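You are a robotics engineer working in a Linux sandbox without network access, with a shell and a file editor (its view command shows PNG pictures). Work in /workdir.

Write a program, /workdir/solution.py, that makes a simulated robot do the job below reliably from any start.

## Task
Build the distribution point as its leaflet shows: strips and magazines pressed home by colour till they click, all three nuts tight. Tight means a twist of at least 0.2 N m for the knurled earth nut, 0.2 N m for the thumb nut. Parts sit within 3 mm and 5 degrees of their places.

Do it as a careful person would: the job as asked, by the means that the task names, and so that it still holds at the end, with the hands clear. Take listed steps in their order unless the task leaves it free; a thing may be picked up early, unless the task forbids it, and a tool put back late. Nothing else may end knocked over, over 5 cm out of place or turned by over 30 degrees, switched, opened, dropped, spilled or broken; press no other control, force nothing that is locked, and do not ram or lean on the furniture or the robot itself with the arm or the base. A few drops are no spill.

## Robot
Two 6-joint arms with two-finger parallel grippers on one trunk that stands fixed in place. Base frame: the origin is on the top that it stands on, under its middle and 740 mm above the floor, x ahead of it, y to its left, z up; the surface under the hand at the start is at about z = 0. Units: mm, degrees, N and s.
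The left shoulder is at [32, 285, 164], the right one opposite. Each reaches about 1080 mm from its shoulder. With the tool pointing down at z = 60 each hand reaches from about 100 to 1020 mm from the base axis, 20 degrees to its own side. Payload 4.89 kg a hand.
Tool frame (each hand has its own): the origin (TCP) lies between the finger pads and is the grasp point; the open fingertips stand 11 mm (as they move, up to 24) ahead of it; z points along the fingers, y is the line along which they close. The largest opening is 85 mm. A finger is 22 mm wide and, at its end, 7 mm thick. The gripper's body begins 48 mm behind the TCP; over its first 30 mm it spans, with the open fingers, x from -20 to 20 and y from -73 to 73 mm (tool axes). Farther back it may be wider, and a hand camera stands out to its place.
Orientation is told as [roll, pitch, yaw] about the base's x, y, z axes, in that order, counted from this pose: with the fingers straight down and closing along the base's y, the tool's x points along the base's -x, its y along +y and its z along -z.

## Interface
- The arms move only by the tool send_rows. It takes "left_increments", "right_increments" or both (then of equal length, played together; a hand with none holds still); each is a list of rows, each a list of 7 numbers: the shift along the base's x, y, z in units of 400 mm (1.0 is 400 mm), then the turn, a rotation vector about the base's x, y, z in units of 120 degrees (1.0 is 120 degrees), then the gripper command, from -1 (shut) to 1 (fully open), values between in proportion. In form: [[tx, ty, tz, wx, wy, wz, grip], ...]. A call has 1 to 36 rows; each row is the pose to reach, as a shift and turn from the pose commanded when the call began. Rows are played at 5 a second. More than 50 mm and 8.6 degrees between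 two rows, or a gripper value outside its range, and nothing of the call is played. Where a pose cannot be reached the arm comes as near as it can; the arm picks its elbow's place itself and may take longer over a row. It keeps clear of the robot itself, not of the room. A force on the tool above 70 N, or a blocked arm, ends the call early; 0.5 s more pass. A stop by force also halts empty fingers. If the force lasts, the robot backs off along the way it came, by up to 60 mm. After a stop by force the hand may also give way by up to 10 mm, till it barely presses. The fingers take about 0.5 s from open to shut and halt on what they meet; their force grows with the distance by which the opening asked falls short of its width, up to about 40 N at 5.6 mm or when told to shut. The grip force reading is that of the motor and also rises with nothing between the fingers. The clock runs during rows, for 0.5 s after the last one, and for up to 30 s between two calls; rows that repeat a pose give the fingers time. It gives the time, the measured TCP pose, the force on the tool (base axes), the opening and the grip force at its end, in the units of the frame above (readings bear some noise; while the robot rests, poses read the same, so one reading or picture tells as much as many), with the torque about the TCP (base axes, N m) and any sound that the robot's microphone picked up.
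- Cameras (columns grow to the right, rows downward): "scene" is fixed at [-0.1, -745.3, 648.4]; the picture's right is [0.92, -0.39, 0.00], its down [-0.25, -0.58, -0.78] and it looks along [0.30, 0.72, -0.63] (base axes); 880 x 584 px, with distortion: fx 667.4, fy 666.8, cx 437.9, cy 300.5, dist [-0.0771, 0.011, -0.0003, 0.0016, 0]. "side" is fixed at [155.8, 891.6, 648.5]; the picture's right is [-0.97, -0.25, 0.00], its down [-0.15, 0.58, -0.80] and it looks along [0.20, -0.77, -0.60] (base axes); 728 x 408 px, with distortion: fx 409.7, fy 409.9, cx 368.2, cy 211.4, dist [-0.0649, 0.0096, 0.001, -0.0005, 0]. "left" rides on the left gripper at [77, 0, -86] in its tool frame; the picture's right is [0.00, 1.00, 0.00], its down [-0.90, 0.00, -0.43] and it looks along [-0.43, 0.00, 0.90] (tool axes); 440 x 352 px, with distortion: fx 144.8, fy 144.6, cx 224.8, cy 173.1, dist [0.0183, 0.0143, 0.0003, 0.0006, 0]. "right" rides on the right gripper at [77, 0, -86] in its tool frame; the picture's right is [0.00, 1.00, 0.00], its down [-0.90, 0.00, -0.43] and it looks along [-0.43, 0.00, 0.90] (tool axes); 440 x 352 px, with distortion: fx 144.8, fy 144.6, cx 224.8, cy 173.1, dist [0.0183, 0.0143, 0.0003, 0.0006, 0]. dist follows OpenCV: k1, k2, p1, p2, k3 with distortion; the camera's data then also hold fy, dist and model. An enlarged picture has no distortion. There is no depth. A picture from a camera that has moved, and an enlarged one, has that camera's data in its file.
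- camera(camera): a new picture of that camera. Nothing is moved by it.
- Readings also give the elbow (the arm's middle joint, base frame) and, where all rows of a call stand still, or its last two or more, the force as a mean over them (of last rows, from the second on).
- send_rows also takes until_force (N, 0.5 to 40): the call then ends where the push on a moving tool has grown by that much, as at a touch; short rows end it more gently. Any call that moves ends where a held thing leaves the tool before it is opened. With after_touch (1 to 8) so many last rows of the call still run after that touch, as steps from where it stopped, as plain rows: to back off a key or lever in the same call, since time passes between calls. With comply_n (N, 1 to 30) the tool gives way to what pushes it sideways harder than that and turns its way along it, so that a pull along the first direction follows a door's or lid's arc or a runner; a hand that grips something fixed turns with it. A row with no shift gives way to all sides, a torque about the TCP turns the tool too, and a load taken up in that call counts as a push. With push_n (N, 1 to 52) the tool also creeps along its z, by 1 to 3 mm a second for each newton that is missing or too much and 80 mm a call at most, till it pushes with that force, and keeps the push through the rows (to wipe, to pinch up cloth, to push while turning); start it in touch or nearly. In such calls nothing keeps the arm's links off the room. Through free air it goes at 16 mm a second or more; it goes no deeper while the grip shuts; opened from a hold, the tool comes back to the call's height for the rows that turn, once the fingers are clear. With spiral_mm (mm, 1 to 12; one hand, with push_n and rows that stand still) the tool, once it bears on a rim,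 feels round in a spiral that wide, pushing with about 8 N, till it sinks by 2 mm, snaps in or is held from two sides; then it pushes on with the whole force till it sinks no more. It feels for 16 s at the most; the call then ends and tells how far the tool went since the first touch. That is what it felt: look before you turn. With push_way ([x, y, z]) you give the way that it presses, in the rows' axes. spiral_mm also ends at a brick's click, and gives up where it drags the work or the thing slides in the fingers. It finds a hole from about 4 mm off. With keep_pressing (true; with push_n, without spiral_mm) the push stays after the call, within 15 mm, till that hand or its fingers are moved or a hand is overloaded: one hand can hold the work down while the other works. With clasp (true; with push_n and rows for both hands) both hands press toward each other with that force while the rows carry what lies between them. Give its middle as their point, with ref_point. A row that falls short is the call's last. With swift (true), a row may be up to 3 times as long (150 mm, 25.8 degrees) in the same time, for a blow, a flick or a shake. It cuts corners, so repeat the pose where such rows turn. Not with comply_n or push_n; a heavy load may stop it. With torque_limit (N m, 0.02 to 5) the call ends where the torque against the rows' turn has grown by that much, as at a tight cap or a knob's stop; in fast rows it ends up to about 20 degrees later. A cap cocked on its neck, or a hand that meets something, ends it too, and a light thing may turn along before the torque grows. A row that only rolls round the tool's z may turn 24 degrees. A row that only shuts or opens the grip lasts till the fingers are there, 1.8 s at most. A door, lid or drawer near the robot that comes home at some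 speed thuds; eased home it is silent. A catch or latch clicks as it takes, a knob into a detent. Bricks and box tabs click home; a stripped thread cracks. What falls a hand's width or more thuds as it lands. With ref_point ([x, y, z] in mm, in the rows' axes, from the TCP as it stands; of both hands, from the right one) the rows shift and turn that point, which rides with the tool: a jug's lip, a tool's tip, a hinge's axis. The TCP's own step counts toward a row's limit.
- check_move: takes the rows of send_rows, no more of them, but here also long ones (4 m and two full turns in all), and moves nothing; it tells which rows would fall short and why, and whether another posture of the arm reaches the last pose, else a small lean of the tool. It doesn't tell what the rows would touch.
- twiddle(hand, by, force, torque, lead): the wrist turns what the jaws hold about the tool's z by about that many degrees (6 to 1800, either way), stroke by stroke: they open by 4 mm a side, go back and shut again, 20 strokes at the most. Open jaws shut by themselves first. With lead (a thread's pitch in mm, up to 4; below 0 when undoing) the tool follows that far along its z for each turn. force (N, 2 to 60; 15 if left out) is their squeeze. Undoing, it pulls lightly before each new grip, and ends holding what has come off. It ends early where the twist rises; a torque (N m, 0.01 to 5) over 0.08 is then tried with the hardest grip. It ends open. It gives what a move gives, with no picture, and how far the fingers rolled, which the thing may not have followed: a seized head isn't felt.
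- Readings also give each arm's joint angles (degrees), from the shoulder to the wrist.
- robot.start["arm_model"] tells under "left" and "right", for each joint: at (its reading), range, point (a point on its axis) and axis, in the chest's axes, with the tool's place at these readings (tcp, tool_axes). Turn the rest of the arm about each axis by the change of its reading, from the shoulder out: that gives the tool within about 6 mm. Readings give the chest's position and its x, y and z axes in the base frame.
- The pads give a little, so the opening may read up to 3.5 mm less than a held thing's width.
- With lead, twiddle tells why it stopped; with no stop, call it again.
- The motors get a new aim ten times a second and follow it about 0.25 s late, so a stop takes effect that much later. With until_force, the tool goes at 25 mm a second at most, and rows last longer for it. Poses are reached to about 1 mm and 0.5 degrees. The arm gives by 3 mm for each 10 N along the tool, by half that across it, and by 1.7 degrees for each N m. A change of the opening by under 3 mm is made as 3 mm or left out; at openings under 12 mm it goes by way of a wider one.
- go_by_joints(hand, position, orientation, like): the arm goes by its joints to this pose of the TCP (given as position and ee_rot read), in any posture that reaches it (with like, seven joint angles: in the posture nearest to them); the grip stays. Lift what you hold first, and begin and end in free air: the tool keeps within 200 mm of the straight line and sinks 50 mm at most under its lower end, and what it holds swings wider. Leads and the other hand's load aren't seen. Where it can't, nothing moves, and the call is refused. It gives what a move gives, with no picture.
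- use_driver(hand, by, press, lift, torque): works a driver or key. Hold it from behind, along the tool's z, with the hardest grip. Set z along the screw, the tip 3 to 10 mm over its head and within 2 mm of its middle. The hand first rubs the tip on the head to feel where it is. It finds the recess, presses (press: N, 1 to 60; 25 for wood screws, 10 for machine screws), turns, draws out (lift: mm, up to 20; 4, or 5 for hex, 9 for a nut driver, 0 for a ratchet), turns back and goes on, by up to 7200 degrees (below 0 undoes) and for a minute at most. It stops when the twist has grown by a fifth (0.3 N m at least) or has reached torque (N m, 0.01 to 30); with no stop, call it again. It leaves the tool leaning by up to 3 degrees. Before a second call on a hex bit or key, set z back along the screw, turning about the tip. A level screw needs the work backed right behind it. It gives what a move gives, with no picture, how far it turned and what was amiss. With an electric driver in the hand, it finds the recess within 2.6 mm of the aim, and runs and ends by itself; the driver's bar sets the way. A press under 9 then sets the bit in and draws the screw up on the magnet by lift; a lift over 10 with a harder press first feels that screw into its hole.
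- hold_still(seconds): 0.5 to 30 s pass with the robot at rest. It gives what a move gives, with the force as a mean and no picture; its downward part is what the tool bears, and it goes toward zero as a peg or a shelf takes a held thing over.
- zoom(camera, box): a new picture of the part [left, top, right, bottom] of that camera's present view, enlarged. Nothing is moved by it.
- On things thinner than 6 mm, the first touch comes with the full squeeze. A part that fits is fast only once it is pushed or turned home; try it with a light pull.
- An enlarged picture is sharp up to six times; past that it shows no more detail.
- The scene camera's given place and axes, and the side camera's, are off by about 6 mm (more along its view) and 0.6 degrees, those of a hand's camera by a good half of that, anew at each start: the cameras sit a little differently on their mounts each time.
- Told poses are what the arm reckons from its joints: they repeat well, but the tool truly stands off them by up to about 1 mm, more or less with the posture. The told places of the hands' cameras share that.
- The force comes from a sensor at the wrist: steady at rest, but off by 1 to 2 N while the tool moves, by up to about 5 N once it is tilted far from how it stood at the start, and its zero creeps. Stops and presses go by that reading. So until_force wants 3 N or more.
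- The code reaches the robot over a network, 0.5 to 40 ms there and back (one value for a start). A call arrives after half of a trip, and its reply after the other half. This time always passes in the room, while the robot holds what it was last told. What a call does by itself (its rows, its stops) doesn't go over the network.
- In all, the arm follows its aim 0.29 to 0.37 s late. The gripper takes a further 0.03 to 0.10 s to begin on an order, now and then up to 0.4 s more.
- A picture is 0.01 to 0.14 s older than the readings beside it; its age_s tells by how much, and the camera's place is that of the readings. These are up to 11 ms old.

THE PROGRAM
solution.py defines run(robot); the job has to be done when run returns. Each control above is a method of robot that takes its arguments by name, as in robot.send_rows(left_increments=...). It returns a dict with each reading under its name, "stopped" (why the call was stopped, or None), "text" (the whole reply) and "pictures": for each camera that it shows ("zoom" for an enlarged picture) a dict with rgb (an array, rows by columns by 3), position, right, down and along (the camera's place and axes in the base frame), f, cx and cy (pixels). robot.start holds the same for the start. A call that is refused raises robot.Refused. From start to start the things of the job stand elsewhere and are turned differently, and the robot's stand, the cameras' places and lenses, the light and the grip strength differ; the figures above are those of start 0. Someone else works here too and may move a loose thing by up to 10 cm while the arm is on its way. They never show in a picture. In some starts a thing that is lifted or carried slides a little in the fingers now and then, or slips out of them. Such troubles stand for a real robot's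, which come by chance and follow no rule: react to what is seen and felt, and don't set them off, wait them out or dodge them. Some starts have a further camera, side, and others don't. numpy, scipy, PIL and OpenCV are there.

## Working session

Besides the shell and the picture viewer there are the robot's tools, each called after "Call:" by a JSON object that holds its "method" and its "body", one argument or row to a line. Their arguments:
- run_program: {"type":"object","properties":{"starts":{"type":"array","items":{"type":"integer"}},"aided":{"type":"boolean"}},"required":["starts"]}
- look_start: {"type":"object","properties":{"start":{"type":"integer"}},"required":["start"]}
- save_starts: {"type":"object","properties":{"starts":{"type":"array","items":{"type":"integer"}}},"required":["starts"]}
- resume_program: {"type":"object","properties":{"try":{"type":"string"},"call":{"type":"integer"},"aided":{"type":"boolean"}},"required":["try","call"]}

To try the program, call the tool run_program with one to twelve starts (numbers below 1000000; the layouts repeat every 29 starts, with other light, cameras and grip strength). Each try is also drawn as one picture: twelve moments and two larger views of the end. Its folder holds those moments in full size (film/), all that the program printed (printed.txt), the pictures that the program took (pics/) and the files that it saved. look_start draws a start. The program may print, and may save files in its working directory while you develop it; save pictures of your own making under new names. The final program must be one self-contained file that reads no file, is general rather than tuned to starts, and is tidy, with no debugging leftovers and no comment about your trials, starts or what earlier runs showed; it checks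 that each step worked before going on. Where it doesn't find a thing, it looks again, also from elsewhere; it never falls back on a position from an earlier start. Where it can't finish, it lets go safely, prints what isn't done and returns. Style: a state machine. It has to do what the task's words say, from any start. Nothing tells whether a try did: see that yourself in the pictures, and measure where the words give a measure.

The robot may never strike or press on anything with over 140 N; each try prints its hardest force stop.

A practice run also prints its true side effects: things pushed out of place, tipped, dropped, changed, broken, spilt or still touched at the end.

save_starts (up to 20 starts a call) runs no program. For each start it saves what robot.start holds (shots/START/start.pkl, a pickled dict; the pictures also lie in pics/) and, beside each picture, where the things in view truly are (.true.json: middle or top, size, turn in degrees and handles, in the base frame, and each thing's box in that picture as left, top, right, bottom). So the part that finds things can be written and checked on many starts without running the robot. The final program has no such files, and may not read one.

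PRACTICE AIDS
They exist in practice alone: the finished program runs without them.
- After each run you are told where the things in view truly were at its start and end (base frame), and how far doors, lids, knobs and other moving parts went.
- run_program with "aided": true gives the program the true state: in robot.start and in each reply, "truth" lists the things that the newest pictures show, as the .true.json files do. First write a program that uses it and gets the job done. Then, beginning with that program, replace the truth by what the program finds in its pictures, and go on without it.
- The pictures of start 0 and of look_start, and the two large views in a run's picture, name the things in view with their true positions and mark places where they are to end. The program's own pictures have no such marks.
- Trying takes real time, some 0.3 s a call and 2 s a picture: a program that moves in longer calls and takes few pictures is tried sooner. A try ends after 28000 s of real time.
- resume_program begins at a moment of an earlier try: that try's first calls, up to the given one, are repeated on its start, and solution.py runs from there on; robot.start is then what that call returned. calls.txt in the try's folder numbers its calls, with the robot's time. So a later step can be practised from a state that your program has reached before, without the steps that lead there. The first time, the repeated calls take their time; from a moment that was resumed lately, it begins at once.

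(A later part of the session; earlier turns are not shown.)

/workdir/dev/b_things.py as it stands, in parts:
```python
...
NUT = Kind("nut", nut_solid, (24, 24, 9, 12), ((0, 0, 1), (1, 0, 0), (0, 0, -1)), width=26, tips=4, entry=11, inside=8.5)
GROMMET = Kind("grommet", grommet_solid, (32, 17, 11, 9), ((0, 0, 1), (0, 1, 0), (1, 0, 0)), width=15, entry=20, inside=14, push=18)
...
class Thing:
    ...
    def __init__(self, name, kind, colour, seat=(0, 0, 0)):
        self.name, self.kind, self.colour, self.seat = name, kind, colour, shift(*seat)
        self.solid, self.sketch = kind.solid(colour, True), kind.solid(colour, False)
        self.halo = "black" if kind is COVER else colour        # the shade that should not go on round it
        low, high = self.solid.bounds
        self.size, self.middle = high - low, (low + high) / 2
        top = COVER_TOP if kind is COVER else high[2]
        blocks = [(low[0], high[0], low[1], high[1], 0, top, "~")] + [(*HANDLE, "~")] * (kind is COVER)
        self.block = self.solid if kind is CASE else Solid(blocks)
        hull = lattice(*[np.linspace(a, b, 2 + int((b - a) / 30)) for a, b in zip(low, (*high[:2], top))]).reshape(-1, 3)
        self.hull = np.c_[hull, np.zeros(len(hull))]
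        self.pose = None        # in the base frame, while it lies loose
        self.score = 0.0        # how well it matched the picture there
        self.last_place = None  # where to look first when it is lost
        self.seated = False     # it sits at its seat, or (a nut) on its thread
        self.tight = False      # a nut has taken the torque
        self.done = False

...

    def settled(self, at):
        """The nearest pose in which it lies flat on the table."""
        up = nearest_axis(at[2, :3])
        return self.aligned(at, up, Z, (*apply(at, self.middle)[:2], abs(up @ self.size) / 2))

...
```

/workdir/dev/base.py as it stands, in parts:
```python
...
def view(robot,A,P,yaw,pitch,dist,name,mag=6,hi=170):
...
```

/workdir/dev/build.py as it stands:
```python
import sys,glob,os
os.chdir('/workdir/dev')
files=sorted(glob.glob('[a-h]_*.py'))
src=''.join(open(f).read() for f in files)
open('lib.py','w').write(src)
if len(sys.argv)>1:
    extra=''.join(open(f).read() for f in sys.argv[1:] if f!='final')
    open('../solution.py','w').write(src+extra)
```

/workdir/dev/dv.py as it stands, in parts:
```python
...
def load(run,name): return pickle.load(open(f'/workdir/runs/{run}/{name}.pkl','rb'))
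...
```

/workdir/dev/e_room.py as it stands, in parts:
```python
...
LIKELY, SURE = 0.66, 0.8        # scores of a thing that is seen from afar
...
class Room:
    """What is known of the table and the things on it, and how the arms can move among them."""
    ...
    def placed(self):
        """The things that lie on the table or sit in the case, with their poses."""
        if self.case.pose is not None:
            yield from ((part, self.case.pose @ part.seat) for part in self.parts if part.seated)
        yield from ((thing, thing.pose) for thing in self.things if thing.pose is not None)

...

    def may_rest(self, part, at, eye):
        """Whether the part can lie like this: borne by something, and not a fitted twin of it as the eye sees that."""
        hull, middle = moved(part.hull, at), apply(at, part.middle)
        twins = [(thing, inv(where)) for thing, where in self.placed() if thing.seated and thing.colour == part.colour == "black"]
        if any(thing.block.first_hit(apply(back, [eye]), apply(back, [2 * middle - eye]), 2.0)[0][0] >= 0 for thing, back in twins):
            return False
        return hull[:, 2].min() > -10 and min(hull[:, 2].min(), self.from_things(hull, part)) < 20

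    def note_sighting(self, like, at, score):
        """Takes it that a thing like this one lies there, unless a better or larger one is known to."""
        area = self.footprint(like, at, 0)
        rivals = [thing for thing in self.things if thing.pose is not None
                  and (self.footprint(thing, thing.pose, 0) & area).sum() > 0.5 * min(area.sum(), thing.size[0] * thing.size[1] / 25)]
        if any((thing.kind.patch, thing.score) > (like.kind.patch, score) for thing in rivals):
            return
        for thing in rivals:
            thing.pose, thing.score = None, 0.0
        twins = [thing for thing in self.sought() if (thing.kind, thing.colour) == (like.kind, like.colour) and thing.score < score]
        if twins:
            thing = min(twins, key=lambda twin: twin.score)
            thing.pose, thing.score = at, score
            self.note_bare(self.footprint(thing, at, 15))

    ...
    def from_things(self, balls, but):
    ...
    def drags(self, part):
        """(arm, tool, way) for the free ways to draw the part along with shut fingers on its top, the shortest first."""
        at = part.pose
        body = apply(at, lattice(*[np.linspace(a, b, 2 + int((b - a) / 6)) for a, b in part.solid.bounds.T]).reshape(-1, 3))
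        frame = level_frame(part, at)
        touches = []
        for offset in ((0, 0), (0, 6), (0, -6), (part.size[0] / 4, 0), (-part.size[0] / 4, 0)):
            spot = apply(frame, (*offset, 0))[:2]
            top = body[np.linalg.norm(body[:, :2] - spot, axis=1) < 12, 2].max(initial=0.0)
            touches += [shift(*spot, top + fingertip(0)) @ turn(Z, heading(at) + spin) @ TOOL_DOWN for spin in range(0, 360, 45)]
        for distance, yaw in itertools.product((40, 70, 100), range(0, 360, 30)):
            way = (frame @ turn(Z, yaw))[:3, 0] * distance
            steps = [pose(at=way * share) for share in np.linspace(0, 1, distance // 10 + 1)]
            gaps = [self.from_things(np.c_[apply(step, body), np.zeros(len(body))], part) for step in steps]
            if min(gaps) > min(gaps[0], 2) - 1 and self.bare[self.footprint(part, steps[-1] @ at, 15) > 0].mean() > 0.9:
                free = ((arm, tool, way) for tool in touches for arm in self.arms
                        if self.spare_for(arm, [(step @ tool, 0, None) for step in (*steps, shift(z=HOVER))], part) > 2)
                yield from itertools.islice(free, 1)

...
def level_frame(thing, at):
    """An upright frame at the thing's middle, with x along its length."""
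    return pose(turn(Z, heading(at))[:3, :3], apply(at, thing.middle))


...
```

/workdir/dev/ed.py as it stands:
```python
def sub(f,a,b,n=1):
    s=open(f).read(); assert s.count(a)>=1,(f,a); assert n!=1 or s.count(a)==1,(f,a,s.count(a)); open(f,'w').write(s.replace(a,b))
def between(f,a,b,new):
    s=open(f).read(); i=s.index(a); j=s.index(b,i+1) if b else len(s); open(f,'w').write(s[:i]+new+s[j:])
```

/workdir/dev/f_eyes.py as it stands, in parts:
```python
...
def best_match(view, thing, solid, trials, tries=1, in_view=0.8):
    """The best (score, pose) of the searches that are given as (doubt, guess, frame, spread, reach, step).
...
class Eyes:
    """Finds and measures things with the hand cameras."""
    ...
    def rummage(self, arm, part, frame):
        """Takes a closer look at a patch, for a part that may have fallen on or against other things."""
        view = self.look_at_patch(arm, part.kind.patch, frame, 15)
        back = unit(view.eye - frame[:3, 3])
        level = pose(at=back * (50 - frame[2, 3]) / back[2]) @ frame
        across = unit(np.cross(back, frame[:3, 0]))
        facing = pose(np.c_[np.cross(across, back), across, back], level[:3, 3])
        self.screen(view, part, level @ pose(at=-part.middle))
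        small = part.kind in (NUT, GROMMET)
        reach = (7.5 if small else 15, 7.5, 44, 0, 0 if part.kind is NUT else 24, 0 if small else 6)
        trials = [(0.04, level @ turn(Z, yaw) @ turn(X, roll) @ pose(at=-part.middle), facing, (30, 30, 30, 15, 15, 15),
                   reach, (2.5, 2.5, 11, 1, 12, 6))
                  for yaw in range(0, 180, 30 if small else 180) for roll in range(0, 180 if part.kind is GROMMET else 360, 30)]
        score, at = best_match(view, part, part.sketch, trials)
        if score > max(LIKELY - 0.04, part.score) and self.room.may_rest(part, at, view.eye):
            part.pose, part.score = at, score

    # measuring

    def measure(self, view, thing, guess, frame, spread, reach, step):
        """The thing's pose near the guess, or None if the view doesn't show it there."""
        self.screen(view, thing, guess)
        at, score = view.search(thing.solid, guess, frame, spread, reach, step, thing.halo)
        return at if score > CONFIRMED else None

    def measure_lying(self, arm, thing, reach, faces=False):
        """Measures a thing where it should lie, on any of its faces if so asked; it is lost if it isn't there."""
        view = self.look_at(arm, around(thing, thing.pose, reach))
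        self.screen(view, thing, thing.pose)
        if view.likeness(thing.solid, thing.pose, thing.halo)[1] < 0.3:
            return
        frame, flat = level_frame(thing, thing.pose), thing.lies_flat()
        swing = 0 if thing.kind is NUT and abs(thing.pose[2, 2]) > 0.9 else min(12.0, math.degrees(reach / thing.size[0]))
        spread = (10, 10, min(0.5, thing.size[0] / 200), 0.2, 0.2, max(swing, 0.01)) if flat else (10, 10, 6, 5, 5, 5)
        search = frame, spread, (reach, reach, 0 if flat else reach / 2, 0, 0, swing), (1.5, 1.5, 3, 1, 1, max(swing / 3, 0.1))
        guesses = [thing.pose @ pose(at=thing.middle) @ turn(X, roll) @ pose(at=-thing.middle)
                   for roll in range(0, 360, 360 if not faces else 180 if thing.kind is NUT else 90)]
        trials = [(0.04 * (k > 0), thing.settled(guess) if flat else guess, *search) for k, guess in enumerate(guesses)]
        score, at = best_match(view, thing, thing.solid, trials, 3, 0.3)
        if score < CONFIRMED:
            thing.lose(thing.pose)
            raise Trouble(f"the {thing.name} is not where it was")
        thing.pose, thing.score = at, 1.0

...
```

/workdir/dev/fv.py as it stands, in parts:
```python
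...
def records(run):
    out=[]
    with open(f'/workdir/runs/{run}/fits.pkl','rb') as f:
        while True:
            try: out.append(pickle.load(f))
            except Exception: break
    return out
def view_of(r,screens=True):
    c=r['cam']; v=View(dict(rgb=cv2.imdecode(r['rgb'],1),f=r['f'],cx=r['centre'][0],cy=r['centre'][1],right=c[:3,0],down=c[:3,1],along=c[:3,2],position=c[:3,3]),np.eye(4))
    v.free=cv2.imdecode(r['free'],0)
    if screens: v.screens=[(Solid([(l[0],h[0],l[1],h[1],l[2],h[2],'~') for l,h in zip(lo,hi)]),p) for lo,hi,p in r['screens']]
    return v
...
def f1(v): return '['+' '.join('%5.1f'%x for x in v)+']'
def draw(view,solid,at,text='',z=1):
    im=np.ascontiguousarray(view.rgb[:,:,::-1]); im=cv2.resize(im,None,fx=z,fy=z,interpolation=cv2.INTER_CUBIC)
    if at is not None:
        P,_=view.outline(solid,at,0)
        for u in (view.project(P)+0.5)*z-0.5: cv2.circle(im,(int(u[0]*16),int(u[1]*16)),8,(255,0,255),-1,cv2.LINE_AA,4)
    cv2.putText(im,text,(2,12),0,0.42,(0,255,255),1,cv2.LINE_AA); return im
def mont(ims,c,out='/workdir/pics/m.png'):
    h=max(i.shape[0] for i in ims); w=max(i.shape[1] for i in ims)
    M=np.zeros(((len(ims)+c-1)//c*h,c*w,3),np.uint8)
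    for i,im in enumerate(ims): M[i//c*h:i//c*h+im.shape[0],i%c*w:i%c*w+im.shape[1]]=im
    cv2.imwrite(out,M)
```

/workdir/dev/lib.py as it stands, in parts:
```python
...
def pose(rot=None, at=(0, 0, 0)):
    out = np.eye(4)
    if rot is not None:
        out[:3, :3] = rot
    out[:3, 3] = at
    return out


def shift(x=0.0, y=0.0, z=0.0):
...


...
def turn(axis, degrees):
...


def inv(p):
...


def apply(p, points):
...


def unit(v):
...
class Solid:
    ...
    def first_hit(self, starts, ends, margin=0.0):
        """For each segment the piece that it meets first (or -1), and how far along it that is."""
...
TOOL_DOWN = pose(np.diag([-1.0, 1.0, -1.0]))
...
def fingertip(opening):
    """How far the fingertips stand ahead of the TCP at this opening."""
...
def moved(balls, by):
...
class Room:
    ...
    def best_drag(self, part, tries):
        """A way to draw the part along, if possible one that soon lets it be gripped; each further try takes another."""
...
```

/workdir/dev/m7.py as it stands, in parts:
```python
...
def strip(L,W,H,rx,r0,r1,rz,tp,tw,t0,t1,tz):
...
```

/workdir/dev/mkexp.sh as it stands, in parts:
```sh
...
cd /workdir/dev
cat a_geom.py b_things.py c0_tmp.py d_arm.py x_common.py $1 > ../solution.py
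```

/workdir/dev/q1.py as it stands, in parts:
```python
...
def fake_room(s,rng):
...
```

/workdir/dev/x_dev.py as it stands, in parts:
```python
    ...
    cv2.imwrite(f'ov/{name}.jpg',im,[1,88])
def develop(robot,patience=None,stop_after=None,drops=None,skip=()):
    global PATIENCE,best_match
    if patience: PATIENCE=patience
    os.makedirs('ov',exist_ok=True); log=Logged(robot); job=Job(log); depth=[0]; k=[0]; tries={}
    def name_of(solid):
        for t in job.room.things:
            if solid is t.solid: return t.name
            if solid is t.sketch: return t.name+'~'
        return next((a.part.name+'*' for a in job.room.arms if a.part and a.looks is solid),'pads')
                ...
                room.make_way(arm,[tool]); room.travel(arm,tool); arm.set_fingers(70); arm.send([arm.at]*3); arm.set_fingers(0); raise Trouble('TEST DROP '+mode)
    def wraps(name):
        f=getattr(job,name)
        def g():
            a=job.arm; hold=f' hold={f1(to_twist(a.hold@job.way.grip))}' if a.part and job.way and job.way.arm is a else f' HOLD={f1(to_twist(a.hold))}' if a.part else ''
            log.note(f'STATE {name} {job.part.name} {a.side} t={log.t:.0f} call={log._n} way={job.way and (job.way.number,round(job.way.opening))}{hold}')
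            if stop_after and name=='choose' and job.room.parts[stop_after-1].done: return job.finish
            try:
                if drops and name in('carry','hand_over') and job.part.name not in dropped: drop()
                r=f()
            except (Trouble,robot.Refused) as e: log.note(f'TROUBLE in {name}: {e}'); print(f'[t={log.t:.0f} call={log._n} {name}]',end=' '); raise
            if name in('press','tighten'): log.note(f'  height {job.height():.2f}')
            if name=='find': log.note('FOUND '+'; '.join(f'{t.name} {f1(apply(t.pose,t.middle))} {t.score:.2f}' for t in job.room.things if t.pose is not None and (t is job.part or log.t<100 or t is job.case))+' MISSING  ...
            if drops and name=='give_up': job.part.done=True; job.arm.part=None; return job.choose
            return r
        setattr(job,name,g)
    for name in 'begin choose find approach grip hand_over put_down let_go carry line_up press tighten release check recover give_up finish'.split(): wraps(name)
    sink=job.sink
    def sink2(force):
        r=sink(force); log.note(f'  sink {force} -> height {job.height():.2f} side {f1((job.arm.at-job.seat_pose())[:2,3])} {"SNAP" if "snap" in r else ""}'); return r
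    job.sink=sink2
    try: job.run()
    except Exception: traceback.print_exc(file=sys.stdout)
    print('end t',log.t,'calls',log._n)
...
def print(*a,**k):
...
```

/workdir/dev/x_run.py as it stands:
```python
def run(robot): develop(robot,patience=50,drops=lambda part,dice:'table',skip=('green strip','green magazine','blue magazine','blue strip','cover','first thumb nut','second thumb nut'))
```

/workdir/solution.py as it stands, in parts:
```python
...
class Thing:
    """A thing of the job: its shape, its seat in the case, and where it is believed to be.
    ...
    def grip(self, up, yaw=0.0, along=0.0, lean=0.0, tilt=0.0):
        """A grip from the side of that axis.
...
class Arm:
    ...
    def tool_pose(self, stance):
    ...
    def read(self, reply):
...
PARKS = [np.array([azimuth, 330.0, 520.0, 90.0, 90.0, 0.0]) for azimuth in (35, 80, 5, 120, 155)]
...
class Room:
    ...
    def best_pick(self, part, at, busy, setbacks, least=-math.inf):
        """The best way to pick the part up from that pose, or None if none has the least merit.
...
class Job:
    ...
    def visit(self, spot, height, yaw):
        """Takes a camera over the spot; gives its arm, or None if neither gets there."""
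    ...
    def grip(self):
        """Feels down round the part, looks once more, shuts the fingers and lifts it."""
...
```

View /workdir/pics/m.png

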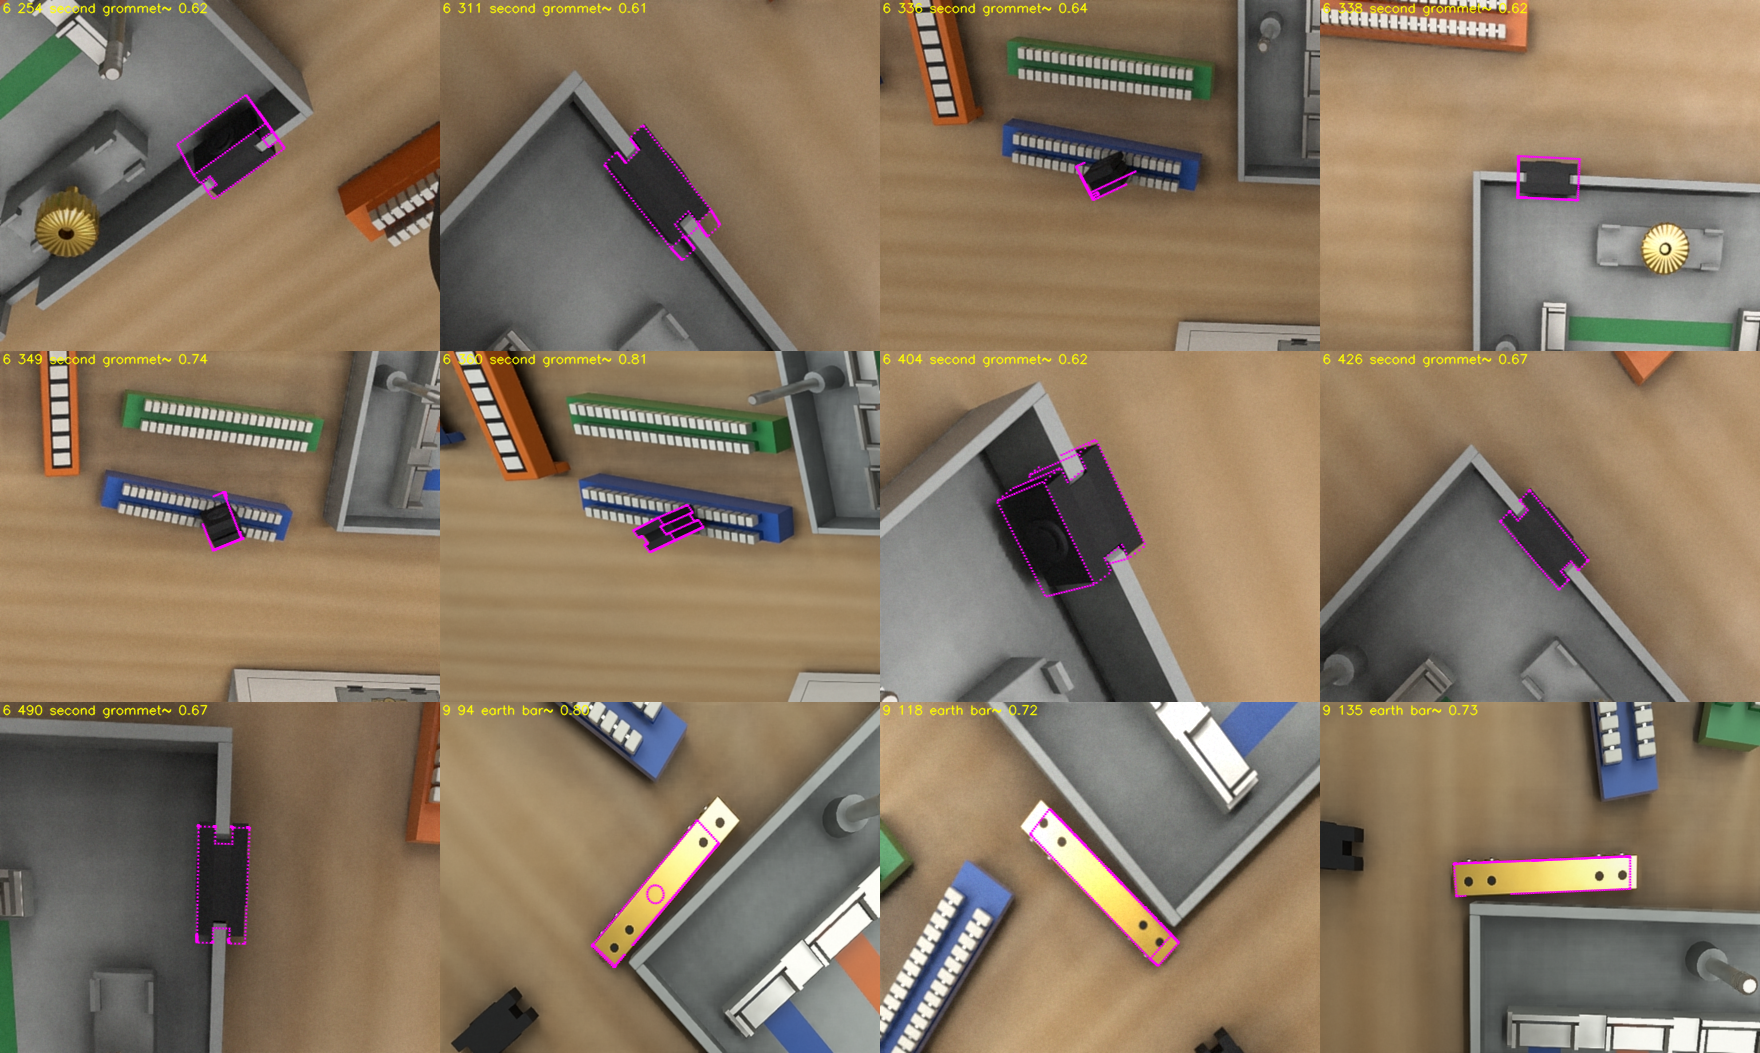

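```bash
cd /workdir/dev; python3 - <<'E'
from ed import *
sub('b_things.py','''        self.pose = None        # in the base frame''','''        self.rim = np.c_[self.solid.points, np.zeros(len(self.solid.points))][::1 + len(self.solid.points) // 300]
        self.pose = None        # in the base frame''')
between('e_room.py','    def may_rest(self, part, at, eye):','    def note_sighting(','''    def shows_twin(self, part, eye, point):
        """Whether the line of sight through the point meets a fitted part that could be taken for this one."""
        twins = [(thing, inv(at)) for thing, at in self.placed() if thing.seated and thing.colour == part.colour == "black"]
        return any(thing.block.first_hit(apply(back, [eye]), apply(back, [2 * point - eye]), 2.0)[0][0] >= 0 for thing, back in twins)

    def landed(self, part, at, eye):
        """The pose after the part has come along the line of sight from the eye, till the table or a thing bears it."""
        way = unit(apply(at, part.middle) - eye)
        for distance in range(-70, 120, 2):
            rim = moved(part.rim, pose(at=way * distance) @ at)
            if min(rim[:, 2].min(), self.from_things(rim, part)) < 0:
                break
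        return pose(at=way * (distance - 1)) @ at

''')
between('e_room.py','''        at = part.pose
        body = apply(at, lattice''','''        for distance, yaw in itertools.product((40, 70, 100)''','''        at, frame, touches = part.pose, level_frame(part, part.pose), []
        for offset in ((0, 0), (0, 5), (0, -5), (part.size[0] / 4, 0), (-part.size[0] / 4, 0)):
            above, below = apply(inv(at) @ frame, [[(*offset, 50)], [(*offset, -50)]])
            top = 50 - 100 * min(0.5, part.block.first_hit(above, below)[1][0])
            touches += [frame @ shift(*offset, top + fingertip(0)) @ turn(Z, spin) @ TOOL_DOWN for spin in range(0, 360, 45)]
''')
sub('e_room.py','self.from_things(np.c_[apply(step, body), np.zeros(len(body))], part)','self.from_things(moved(part.rim, step @ at), part)')
between('f_eyes.py','''        small = part.kind in (NUT, GROMMET)''','''    # measuring''','''        small = part.kind in (NUT, GROMMET)
        reach = (7.5 if small else 15, 7.5, 44, 0, 0 if part.kind is NUT else 24, 0 if small else 6)
        trials = [(0.0, level @ turn(Z, yaw) @ turn(X, roll) @ pose(at=-part.middle), facing, (30, 30, 30, 15, 15, 15),
                   reach, (2.5, 2.5, 11, 1, 12, 6))
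                  for yaw in range(0, 180, 30 if small else 180) for roll in range(0, 180 if part.kind is GROMMET else 360, 30)]
        score, at = best_match(view, part, part.sketch, trials)
        if score < 0.4 or self.room.shows_twin(part, view.eye, apply(at, part.middle)):
            return
        guesses = [at @ pose(at=part.middle) @ turn(X, roll) @ pose(at=-part.middle) for roll in (0, 15, -15, 90, 180, 270)]
        guesses = [self.room.landed(part, guess, view.eye) for guess in guesses]
        trials = [(0.03, guess, pose(facing[:3, :3], apply(guess, part.middle)), (10, 10, 3, 10, 10, 10),
                   (3, 3, 0, 0, 8, 8 if small else 2), (1.5, 1.5, 1, 1, 8, 8 if small else 2)) for guess in guesses]
        score, at = best_match(view, part, part.sketch, trials, 2)
        if score > max(LIKELY - 0.04, part.score):
            part.pose, part.score = at, score

''')
E
python3 build.py; cat > t12.py <<'E'
# re-run rummage on recorded views, with the room rebuilt from the log's last sightings
from fv import *
import time,sys
class R0:
    start=pickle.load(open('/workdir/shots/0/start.pkl','rb'))
ims=[]
for run,ks in (('021_start6',(254,336,349,360,404,554,596)),('021_start9',(94,118,135,171)),('021_start12',(138,223,260,319,320,419)),('021_start14',(113,209))):
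    recs=records(run)
    for r in [r for r in recs if r['k'] in ks]:
        room=Room(R0); by={t.name:t for t in room.things}; part=by[r['name'].strip('~')]
        for o in recs:
            if o['k']<r['k'] and o['caller'] in('identify','measure_lying') and o['q']>0.72:
                t=by[o['name'].strip('~')]
                if t is not part and t.kind not in (NUT,GROMMET) and t.name not in r['done']: t.pose=o['at']
        for n in r['done']: by[n].seated=True
        eyes=Eyes(None,room); v=view_of(r); eyes.look_at_patch=lambda *a:v; eyes.screen=lambda *a:None
        level=r['args'][0][0][1]@pose(at=part.middle); back=unit(v.eye-level[:3,3]); frame=pose(at=-back*(50-part.kind.patch[2])/back[2])@level
        t=time.process_time(); eyes.rummage(None,part,frame)
        print(run,r['k'],part.name,round(r['q'],2),f1(apply(r['at'],part.middle)),'->',part.pose is not None and (round(part.score,2),f1(apply(part.pose,part.middle)),f1(part.pose[2,:3])),round(time.process_time()-t,1),flush=True)
        ims.append(draw(v,part.sketch,part.pose,f"{run[9:]} {r['k']} {part.score:.2f}")[40:300,60:380])
mont(ims,5)
E
python3 t12.py
```

```text
021_start6 254 second grommet 0.62 [251.5 -124.0  64.7] -> False 5.8
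021_start6 336 second grommet 0.64 [408.2 -236.5  27.7] -> (np.float64(0.68), '[402.8 -230.1  47.8]', '[ -0.4  -0.4   0.8]') 4.2
021_start6 349 second grommet 0.74 [406.5 -228.6  28.1] -> (np.float64(0.64), '[399.3 -231.8  47.9]', '[  0.4   0.9  -0.3]') 4.0
021_start6 360 second grommet 0.81 [398.6 -224.2  58.6] -> (np.float64(0.82), '[399.8 -227.0  52.9]', '[  0.3  -0.0   1.0]') 6.2
021_start6 404 second grommet 0.62 [234.9 -111.1  37.0] -> False 4.7
021_start6 554 orange magazine 0.7 [365.0 -223.8  16.8] -> (np.float64(0.72), '[363.4 -223.6  39.1]', '[  0.0  -0.1  -1.0]') 8.9
021_start6 596 orange magazine 0.65 [364.0 -227.0  20.4] -> False 8.4
021_start9 94 earth bar 0.8 [394.3 -28.7 -62.5] -> (np.float64(0.79), '[390.2 -28.9  -7.5]', '[  0.2  -1.0   0.0]') 6.2
021_start9 118 earth bar 0.72 [387.7 -31.3  -8.6] -> (np.float64(0.75), '[388.2 -31.4   0.3]', '[ -0.0  -1.0  -0.0]') 6.7
021_start9 135 earth bar 0.73 [387.4 -28.6 -12.4] -> (np.float64(0.77), '[385.2 -28.8  -7.6]', '[  0.2   1.0  -0.0]') 8.6
021_start9 171 earth nut 0.7 [454.3 -142.0  21.5] -> (np.float64(0.73), '[454.7 -141.0   4.4]', '[  0.1   0.0  -1.0]') 2.9
021_start12 138 earth nut 0.79 [380.9 -180.9  22.0] -> (np.float64(0.81), '[380.6 -180.9  22.3]', '[ -0.0  -1.0  -0.0]') 3.4
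021_start12 223 earth nut 0.77 [380.6 -179.3  24.9] -> (np.float64(0.87), '[381.0 -180.8  23.8]', '[ -0.1  -1.0  -0.0]') 3.2
021_start12 260 earth nut 0.6 [379.9 -230.7  40.2] -> False 2.9
021_start12 319 first grommet 0.63 [265.5 -130.0  27.0] -> (np.float64(0.72), '[264.9 -131.1  19.1]', '[ -0.1   0.3   0.9]') 6.1
021_start12 320 first grommet 0.68 [450.8 -140.4  35.2] -> (np.float64(0.85), '[462.8 -139.6  12.1]', '[  0.0   0.0   1.0]') 4.2
021_start12 419 orange strip 0.84 [335.3 -130.3  45.3] -> (np.float64(0.86), '[335.4 -130.4  45.1]', '[  0.1   1.0   0.1]') 6.1
021_start14 113 earth nut 0.86 [363.6 -277.9 -25.7] -> (np.float64(0.88), '[363.0 -275.9  10.2]', '[ -0.0   0.0  -1.0]') 3.2
021_start14 209 orange magazine 0.61 [231.8 -338.9  16.1] -> (np.float64(0.78), '[236.1 -340.5  13.1]', '[ -0.0  -0.0  -1.0]') 6.3
```

View /workdir/pics/m.png

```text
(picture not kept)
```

```bash
cd /workdir/dev; python3 - <<'E'
from ed import *
sub('e_room.py','''            if min(rim[:, 2].min(), self.from_things(rim, part)) < 0:
                break
        return pose(at=way * (distance - 1)) @ at
''','''            if min(rim[:, 2].min(), self.from_things(rim, part)) < -3:      # a thing that it only grazes does not
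                break
        return pose(at=way * (distance - 4)) @ at
''')
between('f_eyes.py','''        guesses = [at @ pose(at=part.middle) @ turn(X, roll)''','''    # measuring''','''        trials, swing = [], 8 if small else 2
        for roll in (0, 15, -15, 90, 180, 270):
            guess = self.room.landed(part, part.rolled(at, roll), view.eye)
            trials.append((0.07, guess, pose(facing[:3, :3], apply(guess, part.middle)), (10, 10, part.size[0] / 50, 10, 10, 10),
                           (3, 3, 0, 0, 8, swing), (1.5, 1.5, 1, 1, 8, swing)))
            if roll % 90 == 0 and apply(guess, part.rim[:, :3])[:, 2].min() < 8:
                trials.append((0.0, part.settled(guess), level_frame(part, guess), (10, 10, 0.3, 0.1, 0.1, 10),
                               (4.5, 4.5, 0, 0, 0, swing), (1.5, 1.5, 1, 1, 1, swing)))
        score, at = best_match(view, part, part.sketch, trials, 2)
        if score > max(LIKELY - 0.08, part.score):
            part.pose, part.score = at, score

''')
sub('b_things.py','''    def settled(self, at):''','''    def rolled(self, at, degrees):
        """The pose after a turn about its own length."""
        return at @ pose(at=self.middle) @ turn(X, degrees) @ pose(at=-self.middle)

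    def settled(self, at):''')
sub('f_eyes.py','''        guesses = [thing.pose @ pose(at=thing.middle) @ turn(X, roll) @ pose(at=-thing.middle)
                   for roll in range(0, 360, 360 if not faces else 180 if thing.kind is NUT else 90)]
''','''        guesses = [thing.rolled(thing.pose, roll) for roll in range(0, 360, 360 if not faces else 180 if thing.kind is NUT else 90)]
''')
E
python3 build.py; python3 t12.py
```

```text
021_start6 254 second grommet 0.62 [251.5 -124.0  64.7] -> False 3.9
021_start6 336 second grommet 0.64 [408.2 -236.5  27.7] -> (np.float64(0.64), '[402.8 -230.1  48.0]', '[ -0.4  -0.4   0.8]') 2.9
021_start6 349 second grommet 0.74 [406.5 -228.6  28.1] -> (np.float64(0.59), '[400.1 -231.2  45.6]', '[  0.4   0.9  -0.3]') 2.9
021_start6 360 second grommet 0.81 [398.6 -224.2  58.6] -> (np.float64(0.78), '[400.8 -229.4  49.7]', '[  0.3  -0.0   1.0]') 4.3
021_start6 404 second grommet 0.62 [234.9 -111.1  37.0] -> False 3.7
021_start6 554 orange magazine 0.7 [365.0 -223.8  16.8] -> (np.float64(0.92), '[365.2 -224.0  14.4]', '[  0.0  -0.0  -1.0]') 6.4
021_start6 596 orange magazine 0.65 [364.0 -227.0  20.4] -> (np.float64(0.83), '[363.7 -225.0  14.1]', '[ -0.0  -0.0  -1.0]') 6.0
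021_start9 94 earth bar 0.8 [394.3 -28.7 -62.5] -> (np.float64(0.72), '[387.7 -29.1   6.8]', '[  0.0   1.0  -0.0]') 4.9
021_start9 118 earth bar 0.72 [387.7 -31.3  -8.6] -> (np.float64(0.78), '[386.2 -31.6   6.3]', '[  0.0   1.0  -0.0]') 5.0
021_start9 135 earth bar 0.73 [387.4 -28.6 -12.4] -> (np.float64(0.77), '[385.9 -28.6   6.8]', '[  0.0   1.0   0.0]') 6.5
021_start9 171 earth nut 0.7 [454.3 -142.0  21.5] -> (np.float64(0.72), '[454.5 -141.1   7.6]', '[ -0.0  -0.0  -1.0]') 2.1
021_start12 138 earth nut 0.79 [380.9 -180.9  22.0] -> (np.float64(0.73), '[380.7 -180.9  15.6]', '[ -0.0  -1.0  -0.0]') 2.5
021_start12 223 earth nut 0.77 [380.6 -179.3  24.9] -> (np.float64(0.81), '[381.2 -180.5  12.9]', '[  0.0  -1.0   0.0]') 2.4
021_start12 260 earth nut 0.6 [379.9 -230.7  40.2] -> False 2.2
021_start12 319 first grommet 0.63 [265.5 -130.0  27.0] -> (np.float64(0.75), '[264.8 -131.3   7.8]', '[  0.0   1.0  -0.0]') 4.8
021_start12 320 first grommet 0.68 [450.8 -140.4  35.2] -> (np.float64(0.8), '[462.3 -139.6  13.1]', '[  0.0   0.0   1.0]') 3.2
021_start12 419 orange strip 0.84 [335.3 -130.3  45.3] -> (np.float64(0.82), '[335.4 -130.4  45.0]', '[  0.1   1.0   0.1]') 4.6
021_start14 113 earth nut 0.86 [363.6 -277.9 -25.7] -> (np.float64(0.9), '[363.1 -275.9   7.9]', '[ -0.0   0.0  -1.0]') 2.4
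021_start14 209 orange magazine 0.61 [231.8 -338.9  16.1] -> (np.float64(0.82), '[235.9 -340.6  14.1]', '[  0.0   0.0  -1.0]') 4.9
```

```bash
cd /workdir/dev; python3 - <<'E'
from ed import *
sub('x_dev.py','def develop(robot,patience=None,stop_after=None,drops=None,skip=()):','def develop(robot,patience=None,stop_after=None,drops=None,skip=(),force_drag=(),drag_only=(),along=None,limit=1e9):')
sub('x_dev.py','''            try:
                if drops and''','''            if began[0] is not job.part: began[:]=job.part,log.t
            if log.t-began[1]>limit and name in('approach','find','drag'): return job.give_up
            if name=='approach' and job.part.name in (*force_drag,*drag_only) and job.part.name not in dragged: dragged.add(job.part.name); return job.drag
            if name=='approach' and job.part.name in drag_only and job.setbacks['all']: job.part.done=True; return job.choose
            try:
                if drops and''')
sub('x_dev.py','''    def wraps(name):''','''    began=[None,0]; dragged=set(); visit=job.visit
    job.visit=lambda *a:None if log.t-began[1]>limit else visit(*a)
    if along:
        grips=Thing.grips
        def some(t,up):
            if t.name not in along or up[2]<=0: return grips(t,up)
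            return [(0,t.grip(np.array(up),yaw,s*along[t.name])) for yaw in (0,180) for s in (1,-1)]
        Thing.grips=some
    def wraps(name):''')
sub('x_dev.py',"'begin choose find approach grip","'begin choose find approach drag grip")
sub('x_dev.py',"if drops and name=='give_up':","if (drops or force_drag) and name=='give_up':")
E
cat > mkrun.py <<'E'
# mkrun.py : writes x_run.py from CONFIG {start: 'kwargs'}
import pickle
def write(config,default='patience=60'):
    s='def run(robot):\n    key=[round(v) for v in robot.start["left_position"]]\n'
    for n,kw in config.items():
        p=pickle.load(open(f'/workdir/shots/{n}/start.pkl','rb'))['left_position']
        s+=f'    if np.allclose(key,{[round(v) for v in p]},atol=2): return develop(robot,{kw})\n'
    open('/workdir/dev/x_run.py','w').write(s+f'    develop(robot,{default})\n')
E
python3 - <<'E'
import mkrun
ALL=["earth bar","earth nut","first grommet","second grommet"]+[f"{c} {k}" for k in("strip","magazine") for c in("green","orange","blue")]+["cover","first thumb nut","second thumb nut"]
def only(*n): return tuple(a for a in ALL if a not in n)
mkrun.write({
23:f"patience=40,limit=300,skip={only('earth bar','earth nut','first grommet','green strip','orange strip','blue strip','green magazine','blue magazine')},force_drag=('earth bar','first grommet','green strip','green magazine'),drag_only=('earth nut',),along={{'green strip':45,'orange strip':30,'blue magazine':42}}",
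25:f"patience=45,limit=380,skip={only('earth bar','earth nut','first grommet','second grommet')},drops=lambda p,d:'case'",
27:f"patience=45,limit=330,skip={only('green strip','orange strip','green magazine','orange magazine')},drops=lambda p,d:'case'",
28:f"patience=45,limit=380,skip={only('cover','first thumb nut','second thumb nut')},drops=lambda p,d:'case' if p.name!='second thumb nut' else 'table'"})
E
cat x_run.py | cut -c1-150; python3 build.py x_dev.py x_run.py; python3 -c "import ast;ast.parse(open('/workdir/solution.py').read())"
cat > q6.py <<'E'
from q1 import *
R=fake_room(23,np.random.default_rng(0))
for a in R.arms: a.at=a.tool_pose(PARKS[0])
p=R.parts[4]; p.pose=R.case.pose@shift(0,-94-11,0); t=time.time()
print(R.best_pick(p,p.pose,R.arms[0],collections.Counter()),time.time()-t); t=time.time()
d=R.best_drag(p,0); print(d[0].side,d[1][:3,3],d[2],time.time()-t)
p=R.parts[0]; p.pose=R.case.pose@shift(0,-82,4.5); t=time.time()
print(R.best_pick(p,p.pose,R.arms[0],collections.Counter()),time.time()-t); t=time.time()
d=R.best_drag(p,0); print(d and (d[0].side,d[1][:3,3],d[2]),time.time()-t)
for name,i,at in (('bar floor',0,shift(0,26,4.5)),('bar floor y',0,shift(0,26,4.5)@turn(Z,90)),('bar side',0,shift(84,40,4.5)@turn(Z,90)),('nut',1,shift(70,-60,4.5)),('nut',1,shift(88,76,4.5)),('nut',1,shift(85,30,4.5)),('grommet',2,shift(92,50,4.5)@turn(Z,90)),('grommet',2,shift(0,-81,4.5))):
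    p=R.parts[i]; old=p.pose; p.pose=R.case.pose@at; t=time.time(); w=R.best_pick(p,p.pose,R.arms[0],collections.Counter()); d=w or R.best_drag(p,0)
    print(name,'pick' if w else d and ('drag',(inv(R.case.pose)[:3,:3]@d[2]).round()),round(time.time()-t,1)); p.pose=None
E
python3 q6.py
```

```text
def run(robot):
    key=[round(v) for v in robot.start["left_position"]]
    if np.allclose(key,[534, 172, 382],atol=2): return develop(robot,patience=40,limit=300,skip=('second grommet', 'orange magazine', 'cover', 'first 
    if np.allclose(key,[560, 34, 342],atol=2): return develop(robot,patience=45,limit=380,skip=('green strip', 'orange strip', 'blue strip', 'green ma
    if np.allclose(key,[528, 192, 357],atol=2): return develop(robot,patience=45,limit=330,skip=('earth bar', 'earth nut', 'first grommet', 'second gr
    if np.allclose(key,[383, -64, 309],atol=2): return develop(robot,patience=45,limit=380,skip=('earth bar', 'earth nut', 'first grommet', 'second gr
    develop(robot,patience=60)
Way(arm=<lib.Arm object at 0x7f6867508590>, number=432, grip=array([[ 0.97, -0.05, -0.25, 51.16],
       [-0.  , -0.98,  0.21, -5.06],
       [-0.26, -0.2 , -0.94, 32.79],
       [ 0.  ,  0.  ,  0.  ,  1.  ]]), opening=36) 3.324532985687256
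right [214.69  74.38  55.62] [-27.28  29.25   0.  ] 2.9946682453155518
None 1.4154083728790283
None 0.4525876045227051
bar floor pick 0.5
bar floor y pick 0.3
bar side None 2.9
nut pick 1.2
nut pick 0.7
nut ('drag', array([ 0., 40.,  0.])) 0.8
grommet pick 0.8
grommet ('drag', array([-70.,   0.,   0.])) 1.7
```

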